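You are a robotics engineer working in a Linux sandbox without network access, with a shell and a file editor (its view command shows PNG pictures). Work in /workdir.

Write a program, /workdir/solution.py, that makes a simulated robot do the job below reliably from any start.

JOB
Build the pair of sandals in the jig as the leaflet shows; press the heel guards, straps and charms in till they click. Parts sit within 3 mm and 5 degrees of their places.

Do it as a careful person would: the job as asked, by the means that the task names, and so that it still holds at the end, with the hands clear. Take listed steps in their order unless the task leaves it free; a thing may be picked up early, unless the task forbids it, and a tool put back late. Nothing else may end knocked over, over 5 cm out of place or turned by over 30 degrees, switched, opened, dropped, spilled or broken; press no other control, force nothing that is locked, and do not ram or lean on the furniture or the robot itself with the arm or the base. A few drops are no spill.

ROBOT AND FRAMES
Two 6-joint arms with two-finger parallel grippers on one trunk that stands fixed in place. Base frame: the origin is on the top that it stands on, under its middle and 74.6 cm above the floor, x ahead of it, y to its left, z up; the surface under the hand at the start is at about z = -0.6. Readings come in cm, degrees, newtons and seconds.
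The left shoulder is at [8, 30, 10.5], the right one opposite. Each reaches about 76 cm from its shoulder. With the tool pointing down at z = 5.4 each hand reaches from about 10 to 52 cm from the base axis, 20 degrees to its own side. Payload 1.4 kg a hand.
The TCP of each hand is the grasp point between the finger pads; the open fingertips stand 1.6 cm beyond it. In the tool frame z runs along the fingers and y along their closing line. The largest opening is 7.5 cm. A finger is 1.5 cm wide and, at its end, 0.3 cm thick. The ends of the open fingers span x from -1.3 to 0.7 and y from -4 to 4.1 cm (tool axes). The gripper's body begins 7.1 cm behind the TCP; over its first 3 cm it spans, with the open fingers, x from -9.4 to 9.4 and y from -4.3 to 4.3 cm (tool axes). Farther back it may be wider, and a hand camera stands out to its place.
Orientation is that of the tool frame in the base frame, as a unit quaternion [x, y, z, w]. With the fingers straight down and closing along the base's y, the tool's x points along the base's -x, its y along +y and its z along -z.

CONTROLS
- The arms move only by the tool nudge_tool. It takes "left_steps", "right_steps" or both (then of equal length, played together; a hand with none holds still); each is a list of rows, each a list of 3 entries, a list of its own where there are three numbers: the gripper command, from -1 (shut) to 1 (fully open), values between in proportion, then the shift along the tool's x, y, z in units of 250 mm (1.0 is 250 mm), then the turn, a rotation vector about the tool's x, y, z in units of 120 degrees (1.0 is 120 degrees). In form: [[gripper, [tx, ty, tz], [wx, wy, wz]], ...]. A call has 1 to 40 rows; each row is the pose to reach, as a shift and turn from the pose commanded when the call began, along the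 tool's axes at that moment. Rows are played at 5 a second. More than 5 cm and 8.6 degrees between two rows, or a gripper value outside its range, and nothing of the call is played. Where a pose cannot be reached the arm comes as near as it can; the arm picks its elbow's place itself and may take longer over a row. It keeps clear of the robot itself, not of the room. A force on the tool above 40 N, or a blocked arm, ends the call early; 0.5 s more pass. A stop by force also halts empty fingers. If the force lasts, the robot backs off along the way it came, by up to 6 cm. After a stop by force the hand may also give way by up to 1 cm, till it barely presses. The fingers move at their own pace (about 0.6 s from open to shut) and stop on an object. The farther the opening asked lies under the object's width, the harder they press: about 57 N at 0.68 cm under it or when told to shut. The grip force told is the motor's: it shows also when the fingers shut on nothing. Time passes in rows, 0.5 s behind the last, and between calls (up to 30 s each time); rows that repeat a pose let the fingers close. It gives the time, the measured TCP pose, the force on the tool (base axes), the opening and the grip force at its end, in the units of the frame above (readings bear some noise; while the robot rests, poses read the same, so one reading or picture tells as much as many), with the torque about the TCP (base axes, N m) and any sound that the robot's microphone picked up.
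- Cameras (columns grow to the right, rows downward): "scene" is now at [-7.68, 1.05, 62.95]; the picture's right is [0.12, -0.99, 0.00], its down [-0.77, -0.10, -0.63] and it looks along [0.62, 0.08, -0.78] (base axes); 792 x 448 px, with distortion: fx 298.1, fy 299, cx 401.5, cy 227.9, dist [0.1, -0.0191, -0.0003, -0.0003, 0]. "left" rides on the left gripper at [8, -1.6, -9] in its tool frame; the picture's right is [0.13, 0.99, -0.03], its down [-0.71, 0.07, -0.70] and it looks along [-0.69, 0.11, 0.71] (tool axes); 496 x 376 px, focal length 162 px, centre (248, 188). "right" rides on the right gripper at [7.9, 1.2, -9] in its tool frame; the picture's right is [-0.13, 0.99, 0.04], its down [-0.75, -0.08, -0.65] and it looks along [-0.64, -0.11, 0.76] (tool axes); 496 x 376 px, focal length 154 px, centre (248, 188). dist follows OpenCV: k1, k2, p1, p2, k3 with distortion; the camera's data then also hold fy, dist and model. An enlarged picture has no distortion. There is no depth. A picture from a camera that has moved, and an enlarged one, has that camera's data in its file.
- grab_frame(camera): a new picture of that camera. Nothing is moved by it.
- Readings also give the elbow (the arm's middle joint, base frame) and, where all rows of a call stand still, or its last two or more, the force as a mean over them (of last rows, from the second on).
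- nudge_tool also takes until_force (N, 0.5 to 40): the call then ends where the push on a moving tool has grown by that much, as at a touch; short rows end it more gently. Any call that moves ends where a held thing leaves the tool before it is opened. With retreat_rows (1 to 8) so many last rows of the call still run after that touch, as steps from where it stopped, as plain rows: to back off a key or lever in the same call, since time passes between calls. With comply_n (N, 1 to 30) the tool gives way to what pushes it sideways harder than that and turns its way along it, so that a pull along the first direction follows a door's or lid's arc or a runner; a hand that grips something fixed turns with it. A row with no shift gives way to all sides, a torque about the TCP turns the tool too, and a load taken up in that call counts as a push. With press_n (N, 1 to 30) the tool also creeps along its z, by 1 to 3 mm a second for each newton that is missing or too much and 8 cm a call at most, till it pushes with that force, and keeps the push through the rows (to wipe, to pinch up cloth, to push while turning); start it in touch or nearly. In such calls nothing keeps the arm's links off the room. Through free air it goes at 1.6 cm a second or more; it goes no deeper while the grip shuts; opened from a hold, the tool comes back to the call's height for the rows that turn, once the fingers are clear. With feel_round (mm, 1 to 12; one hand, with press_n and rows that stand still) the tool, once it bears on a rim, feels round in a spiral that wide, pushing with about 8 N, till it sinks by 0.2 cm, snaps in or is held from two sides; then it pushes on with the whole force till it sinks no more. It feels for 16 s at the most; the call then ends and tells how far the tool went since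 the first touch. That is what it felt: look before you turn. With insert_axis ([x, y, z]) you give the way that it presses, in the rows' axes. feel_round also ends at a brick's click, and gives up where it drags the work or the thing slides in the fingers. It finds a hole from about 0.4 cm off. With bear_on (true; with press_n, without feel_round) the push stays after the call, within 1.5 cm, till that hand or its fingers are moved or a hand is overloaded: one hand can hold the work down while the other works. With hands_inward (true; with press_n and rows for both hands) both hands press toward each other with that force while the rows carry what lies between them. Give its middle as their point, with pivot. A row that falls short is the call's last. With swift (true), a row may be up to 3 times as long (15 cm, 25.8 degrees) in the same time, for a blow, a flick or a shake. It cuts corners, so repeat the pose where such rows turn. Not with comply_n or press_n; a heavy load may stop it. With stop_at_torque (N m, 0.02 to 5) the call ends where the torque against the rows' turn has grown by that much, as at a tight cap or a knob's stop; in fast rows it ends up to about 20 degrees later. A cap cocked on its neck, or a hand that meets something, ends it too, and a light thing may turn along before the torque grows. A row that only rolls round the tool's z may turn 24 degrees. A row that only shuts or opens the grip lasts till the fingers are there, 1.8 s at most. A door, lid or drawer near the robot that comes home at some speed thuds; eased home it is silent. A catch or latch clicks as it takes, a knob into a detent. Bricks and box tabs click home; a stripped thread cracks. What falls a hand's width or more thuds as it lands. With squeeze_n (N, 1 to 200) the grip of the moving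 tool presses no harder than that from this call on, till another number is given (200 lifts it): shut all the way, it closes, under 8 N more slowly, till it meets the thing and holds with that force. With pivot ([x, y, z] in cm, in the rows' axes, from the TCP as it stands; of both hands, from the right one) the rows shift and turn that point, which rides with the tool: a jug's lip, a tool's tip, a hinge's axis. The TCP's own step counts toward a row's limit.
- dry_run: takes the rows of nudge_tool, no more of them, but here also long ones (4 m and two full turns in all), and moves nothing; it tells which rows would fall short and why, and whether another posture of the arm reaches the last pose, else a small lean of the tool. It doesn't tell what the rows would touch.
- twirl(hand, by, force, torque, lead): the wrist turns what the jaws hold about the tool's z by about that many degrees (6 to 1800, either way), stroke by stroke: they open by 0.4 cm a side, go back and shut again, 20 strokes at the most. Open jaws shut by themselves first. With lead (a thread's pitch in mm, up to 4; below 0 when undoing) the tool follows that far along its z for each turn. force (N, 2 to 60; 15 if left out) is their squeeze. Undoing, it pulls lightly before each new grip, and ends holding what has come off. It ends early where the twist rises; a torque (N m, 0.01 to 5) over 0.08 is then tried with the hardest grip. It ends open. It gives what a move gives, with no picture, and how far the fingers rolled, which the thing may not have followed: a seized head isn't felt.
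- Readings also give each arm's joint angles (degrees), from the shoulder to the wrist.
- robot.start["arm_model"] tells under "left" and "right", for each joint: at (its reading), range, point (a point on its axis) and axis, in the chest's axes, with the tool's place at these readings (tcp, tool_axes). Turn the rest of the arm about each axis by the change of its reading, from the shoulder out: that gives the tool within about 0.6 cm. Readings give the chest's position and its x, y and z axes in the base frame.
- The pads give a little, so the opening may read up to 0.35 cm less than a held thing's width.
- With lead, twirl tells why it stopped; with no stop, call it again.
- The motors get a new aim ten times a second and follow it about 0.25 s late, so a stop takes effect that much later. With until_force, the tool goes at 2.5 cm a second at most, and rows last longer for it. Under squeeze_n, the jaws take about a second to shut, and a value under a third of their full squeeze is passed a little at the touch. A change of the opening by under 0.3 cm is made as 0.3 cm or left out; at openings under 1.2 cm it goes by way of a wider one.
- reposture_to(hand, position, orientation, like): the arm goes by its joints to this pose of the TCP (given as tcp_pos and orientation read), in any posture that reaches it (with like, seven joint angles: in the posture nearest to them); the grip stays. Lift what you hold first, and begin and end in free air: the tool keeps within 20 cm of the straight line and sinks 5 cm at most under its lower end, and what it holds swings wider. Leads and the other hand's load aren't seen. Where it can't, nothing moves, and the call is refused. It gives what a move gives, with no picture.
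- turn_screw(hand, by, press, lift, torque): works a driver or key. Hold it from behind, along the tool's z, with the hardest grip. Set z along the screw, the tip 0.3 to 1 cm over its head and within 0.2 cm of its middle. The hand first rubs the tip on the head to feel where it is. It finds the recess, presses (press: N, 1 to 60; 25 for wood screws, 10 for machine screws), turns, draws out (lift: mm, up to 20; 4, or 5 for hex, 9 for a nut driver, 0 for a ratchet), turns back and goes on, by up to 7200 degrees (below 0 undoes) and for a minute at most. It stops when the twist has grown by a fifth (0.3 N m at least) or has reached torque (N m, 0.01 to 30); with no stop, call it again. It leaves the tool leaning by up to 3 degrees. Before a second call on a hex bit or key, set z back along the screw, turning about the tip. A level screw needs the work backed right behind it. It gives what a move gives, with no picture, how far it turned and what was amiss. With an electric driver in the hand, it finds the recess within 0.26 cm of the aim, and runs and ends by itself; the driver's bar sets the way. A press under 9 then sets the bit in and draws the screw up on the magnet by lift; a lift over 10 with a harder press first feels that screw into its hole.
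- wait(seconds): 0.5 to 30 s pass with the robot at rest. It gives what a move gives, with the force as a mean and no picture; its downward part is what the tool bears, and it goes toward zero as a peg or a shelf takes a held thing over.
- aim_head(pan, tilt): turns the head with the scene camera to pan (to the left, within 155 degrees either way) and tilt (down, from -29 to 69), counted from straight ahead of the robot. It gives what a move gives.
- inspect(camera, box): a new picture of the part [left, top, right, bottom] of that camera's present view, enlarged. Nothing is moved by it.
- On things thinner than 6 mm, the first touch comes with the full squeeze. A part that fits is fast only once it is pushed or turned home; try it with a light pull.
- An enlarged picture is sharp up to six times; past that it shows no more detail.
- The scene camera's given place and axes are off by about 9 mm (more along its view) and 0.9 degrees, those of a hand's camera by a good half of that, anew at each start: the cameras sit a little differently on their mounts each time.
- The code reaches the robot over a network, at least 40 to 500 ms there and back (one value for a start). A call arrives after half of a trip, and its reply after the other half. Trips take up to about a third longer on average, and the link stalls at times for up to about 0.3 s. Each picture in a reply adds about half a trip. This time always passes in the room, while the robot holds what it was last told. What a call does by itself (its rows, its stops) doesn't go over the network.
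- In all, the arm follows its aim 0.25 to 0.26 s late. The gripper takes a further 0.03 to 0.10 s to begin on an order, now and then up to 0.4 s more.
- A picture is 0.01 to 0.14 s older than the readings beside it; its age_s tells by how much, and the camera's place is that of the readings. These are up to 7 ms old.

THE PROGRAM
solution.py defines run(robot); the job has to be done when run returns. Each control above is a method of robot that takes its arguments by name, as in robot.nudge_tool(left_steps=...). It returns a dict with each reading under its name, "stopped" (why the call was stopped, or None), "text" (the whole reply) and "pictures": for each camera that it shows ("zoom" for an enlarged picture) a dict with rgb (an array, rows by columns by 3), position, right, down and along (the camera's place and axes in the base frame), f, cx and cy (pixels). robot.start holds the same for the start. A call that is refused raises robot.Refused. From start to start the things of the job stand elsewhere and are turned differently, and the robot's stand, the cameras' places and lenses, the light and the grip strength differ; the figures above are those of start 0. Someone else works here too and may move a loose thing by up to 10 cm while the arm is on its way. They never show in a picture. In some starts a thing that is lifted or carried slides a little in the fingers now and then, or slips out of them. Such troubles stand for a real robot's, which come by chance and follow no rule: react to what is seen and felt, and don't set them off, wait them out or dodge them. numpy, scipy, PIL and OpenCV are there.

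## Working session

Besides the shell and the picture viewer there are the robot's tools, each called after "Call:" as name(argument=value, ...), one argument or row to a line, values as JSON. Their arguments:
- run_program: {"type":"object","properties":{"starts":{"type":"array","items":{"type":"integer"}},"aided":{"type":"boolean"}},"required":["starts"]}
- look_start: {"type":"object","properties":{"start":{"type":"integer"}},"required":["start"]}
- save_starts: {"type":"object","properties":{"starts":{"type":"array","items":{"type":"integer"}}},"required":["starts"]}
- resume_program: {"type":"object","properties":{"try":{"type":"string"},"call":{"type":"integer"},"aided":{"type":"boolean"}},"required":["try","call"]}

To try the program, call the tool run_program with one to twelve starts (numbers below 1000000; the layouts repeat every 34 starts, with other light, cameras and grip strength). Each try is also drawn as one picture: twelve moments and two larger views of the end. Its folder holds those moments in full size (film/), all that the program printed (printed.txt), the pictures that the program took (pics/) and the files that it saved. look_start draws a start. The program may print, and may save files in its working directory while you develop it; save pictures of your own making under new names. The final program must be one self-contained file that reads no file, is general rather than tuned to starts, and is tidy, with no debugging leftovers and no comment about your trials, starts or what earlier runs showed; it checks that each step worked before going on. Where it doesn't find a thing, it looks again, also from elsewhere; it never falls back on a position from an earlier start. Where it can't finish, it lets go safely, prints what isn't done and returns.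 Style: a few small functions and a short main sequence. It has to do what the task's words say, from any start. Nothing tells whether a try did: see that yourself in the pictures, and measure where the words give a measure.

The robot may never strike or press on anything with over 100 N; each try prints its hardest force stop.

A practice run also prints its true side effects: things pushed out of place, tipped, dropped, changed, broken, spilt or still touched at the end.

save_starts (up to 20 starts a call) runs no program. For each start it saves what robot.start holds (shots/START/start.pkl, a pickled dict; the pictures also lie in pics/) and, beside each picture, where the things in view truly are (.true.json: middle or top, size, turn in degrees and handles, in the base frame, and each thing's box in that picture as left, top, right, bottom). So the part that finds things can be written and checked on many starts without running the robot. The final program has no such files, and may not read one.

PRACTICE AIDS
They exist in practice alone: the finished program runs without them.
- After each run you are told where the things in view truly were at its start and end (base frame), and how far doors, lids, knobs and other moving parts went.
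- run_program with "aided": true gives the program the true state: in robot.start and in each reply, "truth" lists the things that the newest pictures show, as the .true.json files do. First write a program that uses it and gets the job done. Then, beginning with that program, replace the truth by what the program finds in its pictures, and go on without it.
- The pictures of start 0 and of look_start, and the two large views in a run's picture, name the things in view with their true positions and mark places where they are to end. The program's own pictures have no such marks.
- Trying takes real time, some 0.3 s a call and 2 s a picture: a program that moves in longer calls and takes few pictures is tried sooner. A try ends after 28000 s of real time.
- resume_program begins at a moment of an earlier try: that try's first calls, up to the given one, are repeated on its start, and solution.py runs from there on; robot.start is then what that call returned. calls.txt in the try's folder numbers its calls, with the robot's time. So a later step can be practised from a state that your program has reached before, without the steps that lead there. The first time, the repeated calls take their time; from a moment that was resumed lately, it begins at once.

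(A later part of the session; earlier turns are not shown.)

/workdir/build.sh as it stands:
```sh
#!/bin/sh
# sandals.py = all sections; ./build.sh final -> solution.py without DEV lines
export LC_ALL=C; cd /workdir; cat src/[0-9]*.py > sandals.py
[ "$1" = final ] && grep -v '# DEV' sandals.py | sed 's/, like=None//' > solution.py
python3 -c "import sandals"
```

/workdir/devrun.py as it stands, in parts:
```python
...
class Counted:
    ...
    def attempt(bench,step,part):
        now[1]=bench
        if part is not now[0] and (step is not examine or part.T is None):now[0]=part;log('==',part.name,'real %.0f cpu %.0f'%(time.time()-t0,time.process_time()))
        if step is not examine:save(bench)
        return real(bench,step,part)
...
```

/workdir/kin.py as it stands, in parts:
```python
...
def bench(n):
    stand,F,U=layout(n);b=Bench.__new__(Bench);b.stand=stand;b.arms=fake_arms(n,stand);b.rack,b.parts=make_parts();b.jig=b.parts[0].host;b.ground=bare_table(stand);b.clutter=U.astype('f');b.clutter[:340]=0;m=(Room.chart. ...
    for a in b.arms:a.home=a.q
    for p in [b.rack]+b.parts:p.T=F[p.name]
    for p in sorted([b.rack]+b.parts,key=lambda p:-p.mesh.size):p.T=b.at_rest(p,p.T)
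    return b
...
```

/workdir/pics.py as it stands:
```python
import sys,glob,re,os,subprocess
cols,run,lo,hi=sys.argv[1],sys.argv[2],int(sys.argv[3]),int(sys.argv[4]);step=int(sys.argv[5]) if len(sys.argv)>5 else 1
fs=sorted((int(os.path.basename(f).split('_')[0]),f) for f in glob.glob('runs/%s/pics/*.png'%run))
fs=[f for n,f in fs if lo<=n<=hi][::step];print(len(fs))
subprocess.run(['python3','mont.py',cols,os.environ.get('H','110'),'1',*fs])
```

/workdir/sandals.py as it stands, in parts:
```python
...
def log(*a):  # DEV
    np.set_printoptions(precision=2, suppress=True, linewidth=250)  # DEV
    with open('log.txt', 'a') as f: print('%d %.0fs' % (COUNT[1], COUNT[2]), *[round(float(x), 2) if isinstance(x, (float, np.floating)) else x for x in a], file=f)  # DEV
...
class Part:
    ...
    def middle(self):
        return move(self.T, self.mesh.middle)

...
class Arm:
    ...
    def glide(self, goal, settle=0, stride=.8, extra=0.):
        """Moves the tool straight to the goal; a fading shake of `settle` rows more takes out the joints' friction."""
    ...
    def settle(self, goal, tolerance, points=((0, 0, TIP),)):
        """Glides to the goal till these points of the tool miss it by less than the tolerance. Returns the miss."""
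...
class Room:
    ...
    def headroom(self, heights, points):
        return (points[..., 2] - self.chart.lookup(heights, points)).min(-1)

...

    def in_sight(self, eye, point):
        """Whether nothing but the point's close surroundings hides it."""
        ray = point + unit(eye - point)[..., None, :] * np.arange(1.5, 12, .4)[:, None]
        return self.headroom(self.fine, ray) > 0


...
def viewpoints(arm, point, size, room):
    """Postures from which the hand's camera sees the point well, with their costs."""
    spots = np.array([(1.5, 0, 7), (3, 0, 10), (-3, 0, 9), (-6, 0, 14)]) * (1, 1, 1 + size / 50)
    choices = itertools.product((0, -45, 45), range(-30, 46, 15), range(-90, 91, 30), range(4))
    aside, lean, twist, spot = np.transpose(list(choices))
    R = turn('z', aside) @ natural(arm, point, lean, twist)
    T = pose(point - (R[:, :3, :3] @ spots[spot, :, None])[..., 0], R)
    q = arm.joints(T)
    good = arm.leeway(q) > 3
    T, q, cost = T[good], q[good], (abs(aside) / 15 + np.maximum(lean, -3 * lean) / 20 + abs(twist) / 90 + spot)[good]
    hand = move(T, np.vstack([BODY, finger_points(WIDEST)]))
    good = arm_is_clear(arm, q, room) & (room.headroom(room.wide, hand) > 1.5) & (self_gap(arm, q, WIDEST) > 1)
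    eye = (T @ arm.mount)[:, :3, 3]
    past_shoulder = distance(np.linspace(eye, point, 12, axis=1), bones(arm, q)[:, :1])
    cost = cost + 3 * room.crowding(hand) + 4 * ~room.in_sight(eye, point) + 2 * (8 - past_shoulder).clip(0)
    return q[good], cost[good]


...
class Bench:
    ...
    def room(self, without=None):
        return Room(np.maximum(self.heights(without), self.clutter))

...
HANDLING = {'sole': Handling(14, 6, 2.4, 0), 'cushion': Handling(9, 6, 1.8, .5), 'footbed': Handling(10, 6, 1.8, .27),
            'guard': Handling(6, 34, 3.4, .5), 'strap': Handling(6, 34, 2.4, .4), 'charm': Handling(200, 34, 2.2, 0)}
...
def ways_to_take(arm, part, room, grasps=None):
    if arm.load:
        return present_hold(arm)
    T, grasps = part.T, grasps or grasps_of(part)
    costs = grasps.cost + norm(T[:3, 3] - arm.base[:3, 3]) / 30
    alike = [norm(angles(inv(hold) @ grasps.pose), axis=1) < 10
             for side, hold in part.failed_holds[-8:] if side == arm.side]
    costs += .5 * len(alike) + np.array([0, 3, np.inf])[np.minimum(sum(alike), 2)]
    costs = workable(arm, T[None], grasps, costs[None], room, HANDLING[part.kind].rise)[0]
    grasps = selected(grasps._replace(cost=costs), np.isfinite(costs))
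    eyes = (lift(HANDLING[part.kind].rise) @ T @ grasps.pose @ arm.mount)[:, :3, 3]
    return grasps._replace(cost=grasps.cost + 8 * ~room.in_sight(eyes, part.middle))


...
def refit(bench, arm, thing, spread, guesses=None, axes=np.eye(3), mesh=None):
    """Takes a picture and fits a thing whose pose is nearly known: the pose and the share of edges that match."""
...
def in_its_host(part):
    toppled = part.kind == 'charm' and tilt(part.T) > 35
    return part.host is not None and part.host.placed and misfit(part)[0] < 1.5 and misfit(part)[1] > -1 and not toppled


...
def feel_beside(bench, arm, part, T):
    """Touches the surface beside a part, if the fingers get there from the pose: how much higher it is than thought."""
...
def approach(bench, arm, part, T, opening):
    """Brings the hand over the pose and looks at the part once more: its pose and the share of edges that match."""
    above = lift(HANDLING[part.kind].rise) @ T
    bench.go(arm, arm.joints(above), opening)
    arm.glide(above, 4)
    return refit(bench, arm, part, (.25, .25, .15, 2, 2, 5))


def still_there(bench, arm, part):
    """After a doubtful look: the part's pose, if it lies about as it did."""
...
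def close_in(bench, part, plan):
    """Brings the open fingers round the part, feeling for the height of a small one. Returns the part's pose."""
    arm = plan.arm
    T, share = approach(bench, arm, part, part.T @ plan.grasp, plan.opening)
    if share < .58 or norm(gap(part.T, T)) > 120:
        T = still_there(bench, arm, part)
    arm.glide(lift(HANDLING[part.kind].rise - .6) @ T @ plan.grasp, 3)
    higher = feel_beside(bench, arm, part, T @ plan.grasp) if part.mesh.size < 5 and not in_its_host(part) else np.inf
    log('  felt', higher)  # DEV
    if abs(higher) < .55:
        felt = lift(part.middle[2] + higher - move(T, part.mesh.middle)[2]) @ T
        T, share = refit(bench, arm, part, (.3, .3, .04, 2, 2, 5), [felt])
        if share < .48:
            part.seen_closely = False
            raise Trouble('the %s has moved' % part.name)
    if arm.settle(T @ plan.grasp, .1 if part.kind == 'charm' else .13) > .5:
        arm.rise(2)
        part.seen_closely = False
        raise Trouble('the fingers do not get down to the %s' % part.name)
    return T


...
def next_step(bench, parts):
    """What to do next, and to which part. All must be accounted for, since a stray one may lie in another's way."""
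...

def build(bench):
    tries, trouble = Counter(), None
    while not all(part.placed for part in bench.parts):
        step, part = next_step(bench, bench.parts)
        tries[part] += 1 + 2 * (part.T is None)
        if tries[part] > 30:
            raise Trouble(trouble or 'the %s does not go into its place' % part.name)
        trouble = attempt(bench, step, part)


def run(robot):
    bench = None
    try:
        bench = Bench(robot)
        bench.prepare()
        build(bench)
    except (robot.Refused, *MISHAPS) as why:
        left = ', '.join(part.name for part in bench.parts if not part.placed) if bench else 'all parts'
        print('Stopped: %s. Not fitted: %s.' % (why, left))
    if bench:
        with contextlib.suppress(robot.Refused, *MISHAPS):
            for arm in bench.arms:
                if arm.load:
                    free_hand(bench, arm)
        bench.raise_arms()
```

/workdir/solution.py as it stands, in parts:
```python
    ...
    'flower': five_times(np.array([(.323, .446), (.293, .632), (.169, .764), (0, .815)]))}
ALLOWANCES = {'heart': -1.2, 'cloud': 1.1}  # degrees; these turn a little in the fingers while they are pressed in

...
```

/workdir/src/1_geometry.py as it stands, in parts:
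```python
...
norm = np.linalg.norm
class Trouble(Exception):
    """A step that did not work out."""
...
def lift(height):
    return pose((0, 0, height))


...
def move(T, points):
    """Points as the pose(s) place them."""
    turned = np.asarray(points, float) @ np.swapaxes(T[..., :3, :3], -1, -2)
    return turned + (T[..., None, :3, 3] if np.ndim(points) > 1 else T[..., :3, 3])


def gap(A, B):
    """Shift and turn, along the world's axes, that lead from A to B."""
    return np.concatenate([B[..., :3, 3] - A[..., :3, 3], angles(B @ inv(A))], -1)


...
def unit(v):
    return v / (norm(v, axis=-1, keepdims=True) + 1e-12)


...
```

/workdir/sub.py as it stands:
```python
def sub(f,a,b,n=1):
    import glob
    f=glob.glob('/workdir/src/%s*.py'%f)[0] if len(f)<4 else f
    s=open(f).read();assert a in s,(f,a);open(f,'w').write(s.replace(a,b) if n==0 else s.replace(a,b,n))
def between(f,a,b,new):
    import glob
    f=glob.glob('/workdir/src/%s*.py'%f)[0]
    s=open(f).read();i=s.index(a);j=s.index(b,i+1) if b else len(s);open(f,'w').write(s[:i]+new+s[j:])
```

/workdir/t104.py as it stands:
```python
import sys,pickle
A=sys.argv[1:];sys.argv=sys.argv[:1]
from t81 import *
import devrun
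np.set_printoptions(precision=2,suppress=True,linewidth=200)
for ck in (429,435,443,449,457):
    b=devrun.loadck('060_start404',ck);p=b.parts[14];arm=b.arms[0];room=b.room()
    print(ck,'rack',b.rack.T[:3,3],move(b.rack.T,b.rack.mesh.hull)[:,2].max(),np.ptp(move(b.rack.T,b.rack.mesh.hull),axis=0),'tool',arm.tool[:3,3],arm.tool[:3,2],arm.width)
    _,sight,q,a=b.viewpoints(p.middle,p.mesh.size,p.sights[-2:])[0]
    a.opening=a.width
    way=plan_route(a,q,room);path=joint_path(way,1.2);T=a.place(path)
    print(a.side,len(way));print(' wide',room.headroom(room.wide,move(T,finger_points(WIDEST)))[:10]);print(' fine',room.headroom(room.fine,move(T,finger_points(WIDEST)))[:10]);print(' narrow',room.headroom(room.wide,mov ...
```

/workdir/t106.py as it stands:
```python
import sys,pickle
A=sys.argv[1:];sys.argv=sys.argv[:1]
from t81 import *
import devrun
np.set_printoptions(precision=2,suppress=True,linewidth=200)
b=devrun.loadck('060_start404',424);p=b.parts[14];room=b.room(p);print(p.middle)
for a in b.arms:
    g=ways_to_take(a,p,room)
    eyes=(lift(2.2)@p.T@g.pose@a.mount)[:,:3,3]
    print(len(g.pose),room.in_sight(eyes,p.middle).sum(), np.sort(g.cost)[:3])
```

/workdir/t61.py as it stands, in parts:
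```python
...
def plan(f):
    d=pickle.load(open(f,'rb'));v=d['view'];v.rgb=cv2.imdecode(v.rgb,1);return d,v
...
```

View /workdir/v/a.png

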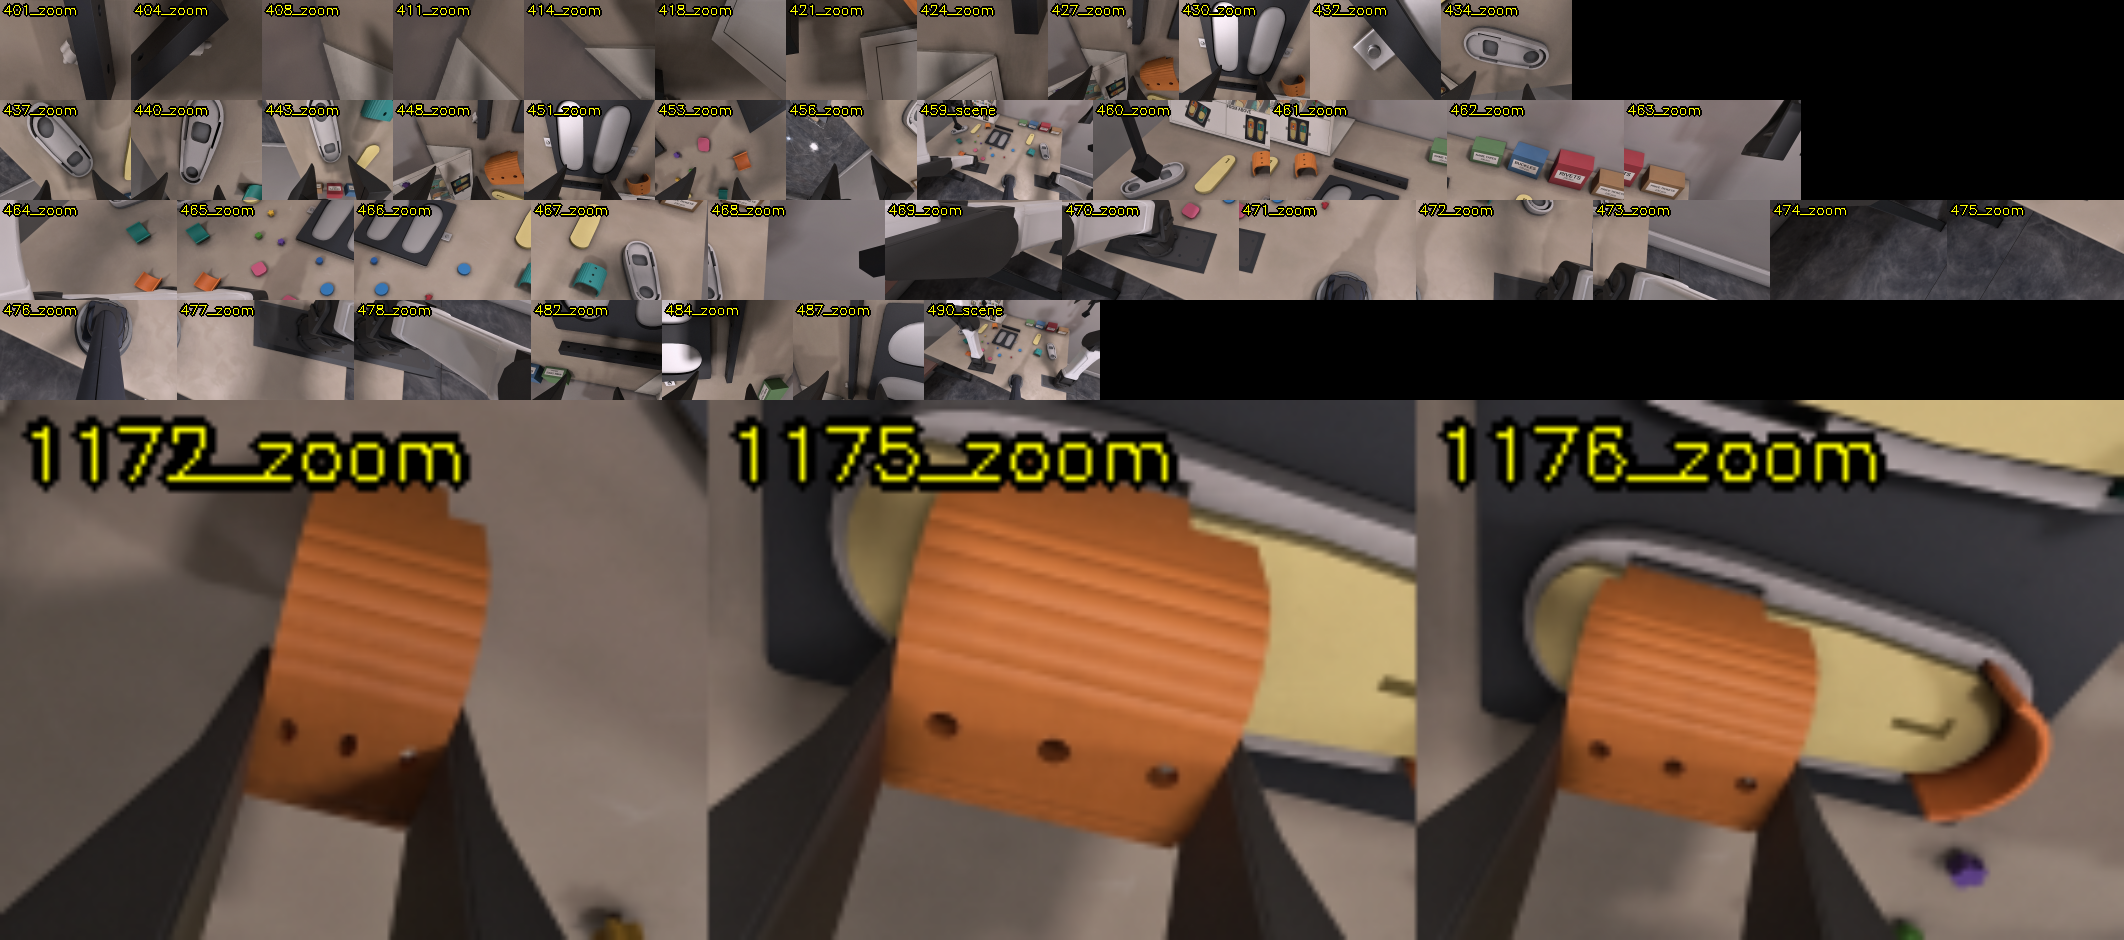

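```bash
cd /workdir; for r in runs/061_*; do echo $r $(ls $r/pics | cut -d_ -f1 | sort -n | tail -1) $(tail -1 $r/calls.txt) $(grep -c reposture $r/calls.txt); done; sed -n 296,312p runs/061_start438/calls.txt | tr '\n' ';'; python3 - <<'E'
from sub import *
between('9_',"    T, share = approach(bench, arm, part, part.T @ plan.grasp, plan.opening)","    if arm.settle(T @ plan.grasp","""    T, share = approach(bench, arm, part, part.T @ plan.grasp, plan.opening)
    # If the part is hidden from here, or has kept lying in the hand's shadow, the last good look has to do
    blind = len(part.failed_holds) > 2 or not bench.room(part).in_sight((arm.tool @ arm.mount)[:3, 3], part.middle)
    if share < .58 or norm(gap(part.T, T)) > 120:
        T = part.T if blind and share < .58 else still_there(bench, arm, part)
    arm.glide(lift(HANDLING[part.kind].rise - .6) @ T @ plan.grasp, 3)
    higher = feel_beside(bench, arm, part, T @ plan.grasp) if part.mesh.size < 5 and not in_its_host(part) else np.inf
    log('  felt', higher, 'BLIND' * blind)  # DEV
    if abs(higher) < .55:
        T = lift(part.middle[2] + higher - move(T, part.mesh.middle)[2]) @ T
        seen, share = refit(bench, arm, part, (.3, .3, .04, 2, 2, 5), [T])
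        if share > .48:
            T = seen
        elif not blind:
            part.seen_closely = False
            raise Trouble('the %s has moved' % part.name)
""")
between('9_',"def build(bench):","def run(robot)","""def build(bench):
    \"\"\"Fits all parts. Gives up when one of them has taken many tries while the work has got no further.\"\"\"
    tries, trouble, furthest = Counter(), None, 0
    while not all(part.placed for part in bench.parts):
        step, part = next_step(bench, bench.parts)
        furthest = max(furthest, sum(other.placed for other in bench.parts))
        tries[part, furthest] += 1 + 2 * (part.T is None)
        if tries[part, furthest] > 45:
            raise Trouble(trouble or 'the %s does not go into its place' % part.name)
        trouble = attempt(bench, step, part)


""")
sub('6_',"""    def in_sight(self, eye, point):
        \"\"\"Whether nothing but the point's close surroundings hides it.\"\"\"
        ray = point + unit(eye - point)[..., None, :] * np.arange(1.5, 12, .4)[:, None]
        return self.headroom(self.fine, ray) > 0
""","""    def cover(self, eye, point):
        \"\"\"How much is hidden from the eye: 0 for nothing, 1 for what is beside the point, 2 for the point itself.\"\"\"
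        ray = point + unit(eye - point)[..., None, :] * np.arange(1.5, 12, .4)[:, None]
        return sum(self.headroom(heights, ray) <= 0 for heights in (self.fine, self.wide))
""")
sub('6_',"4 * ~room.in_sight(eye, point)","2.5 * room.cover(eye, point)")
sub('8_',"8 * ~room.in_sight(eyes, part.middle)","3 * room.cover(eyes, part.middle)")
sub('9_',"or not bench.room(part).in_sight((arm.tool @ arm.mount)[:3, 3], part.middle)","or bench.room(part).cover((arm.tool @ arm.mount)[:3, 3], part.middle) > 1")
sub('9_',"'BLIND' * blind","'BLIND' * int(blind)")
E
./build.sh; grep -n in_sight src/*.py; cat devrun.py | sed -n 1,80p | grep -n "build\|tries" 
```

```text
runs/061_start432 1579 1509 3247.8 s nudge_tool 20
runs/061_start434 1308 1238 2758.2 s nudge_tool 20
runs/061_start435 1113 1048 2257.6 s nudge_tool 8
runs/061_start436 1105 1040 2175.8 s nudge_tool 12
runs/061_start438 1243 1177 2546.2 s nudge_tool 14
runs/061_start439 1196 1131 2363.2 s nudge_tool 14
runs/061_start442 1302 1232 2742.8 s nudge_tool 4
runs/061_start443 1339 1269 2966.4 s nudge_tool 16
runs/061_start446 1368 1297 2995.6 s nudge_tool 16
runs/061_start447 1417 1346 2791.4 s nudge_tool 18
runs/061_start450 1354 1285 2749.1 s nudge_tool 10
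runs/061_start451 1695 1623 3615.7 s nudge_tool 22
296 671.4 s inspect;297 678.0 s nudge_tool;298 681.6 s nudge_tool;299 681.6 s inspect;300 688.5 s nudge_tool;301 690.3 s nudge_tool;302 692.3 s nudge_tool;303 692.4 s inspect;304 692.7 s inspect;305 698.8 s nudge_tool;306 700.5 s nudge_tool;307 700.5 s inspect;308 707.4 s nudge_tool;309 712.8 s nudge_tool;310 714.5 s nudge_tool;311 716.7 s nudge_tool;312 716.8 s inspect;
```

```bash
cd /workdir; python3 - <<'E'
from sub import *
sub('2_',"{'heart': -1.2, 'cloud': 1.1}","{'heart': -.5, 'cloud': .8}")
E
./build.sh final; awk 'length>120{print FNR": "$0}' solution.py; export OPENBLAS_NUM_THREADS=1; sed -i 's/room.in_sight(eyes,p.middle).sum()/np.bincount(room.cover(eyes,p.middle))/' t106.py; python3 t106.py 2>&1 | grep -v Warn; python3 t104.py 2>&1 | tail -3; cp dev_solution.py solution.py; cat solution.py; cp -r src src_062
```

```text
[ 3.15 17.99  0.8 ]
47 [ 0  4 43] [ 9.31 10.07 10.47]
0 [] []
 narrow [0.69 1.92 3.5  4.59 5.7  5.63 5.58 5.54 5.01 4.98]
 body [ 7.44  8.29  9.13  9.98 10.82 10.75 10.68 10.77 10.71 10.65]
 z [4.52 5.61 6.71 7.81 8.91 8.83 8.76 8.7  8.63 8.57]  y [17.3  17.4  17.49 17.55 17.58 17.47 17.36 17.26 17.15 17.06]
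import sys
sys.path.insert(0,'/workdir')
import devrun
run=devrun.whole
```

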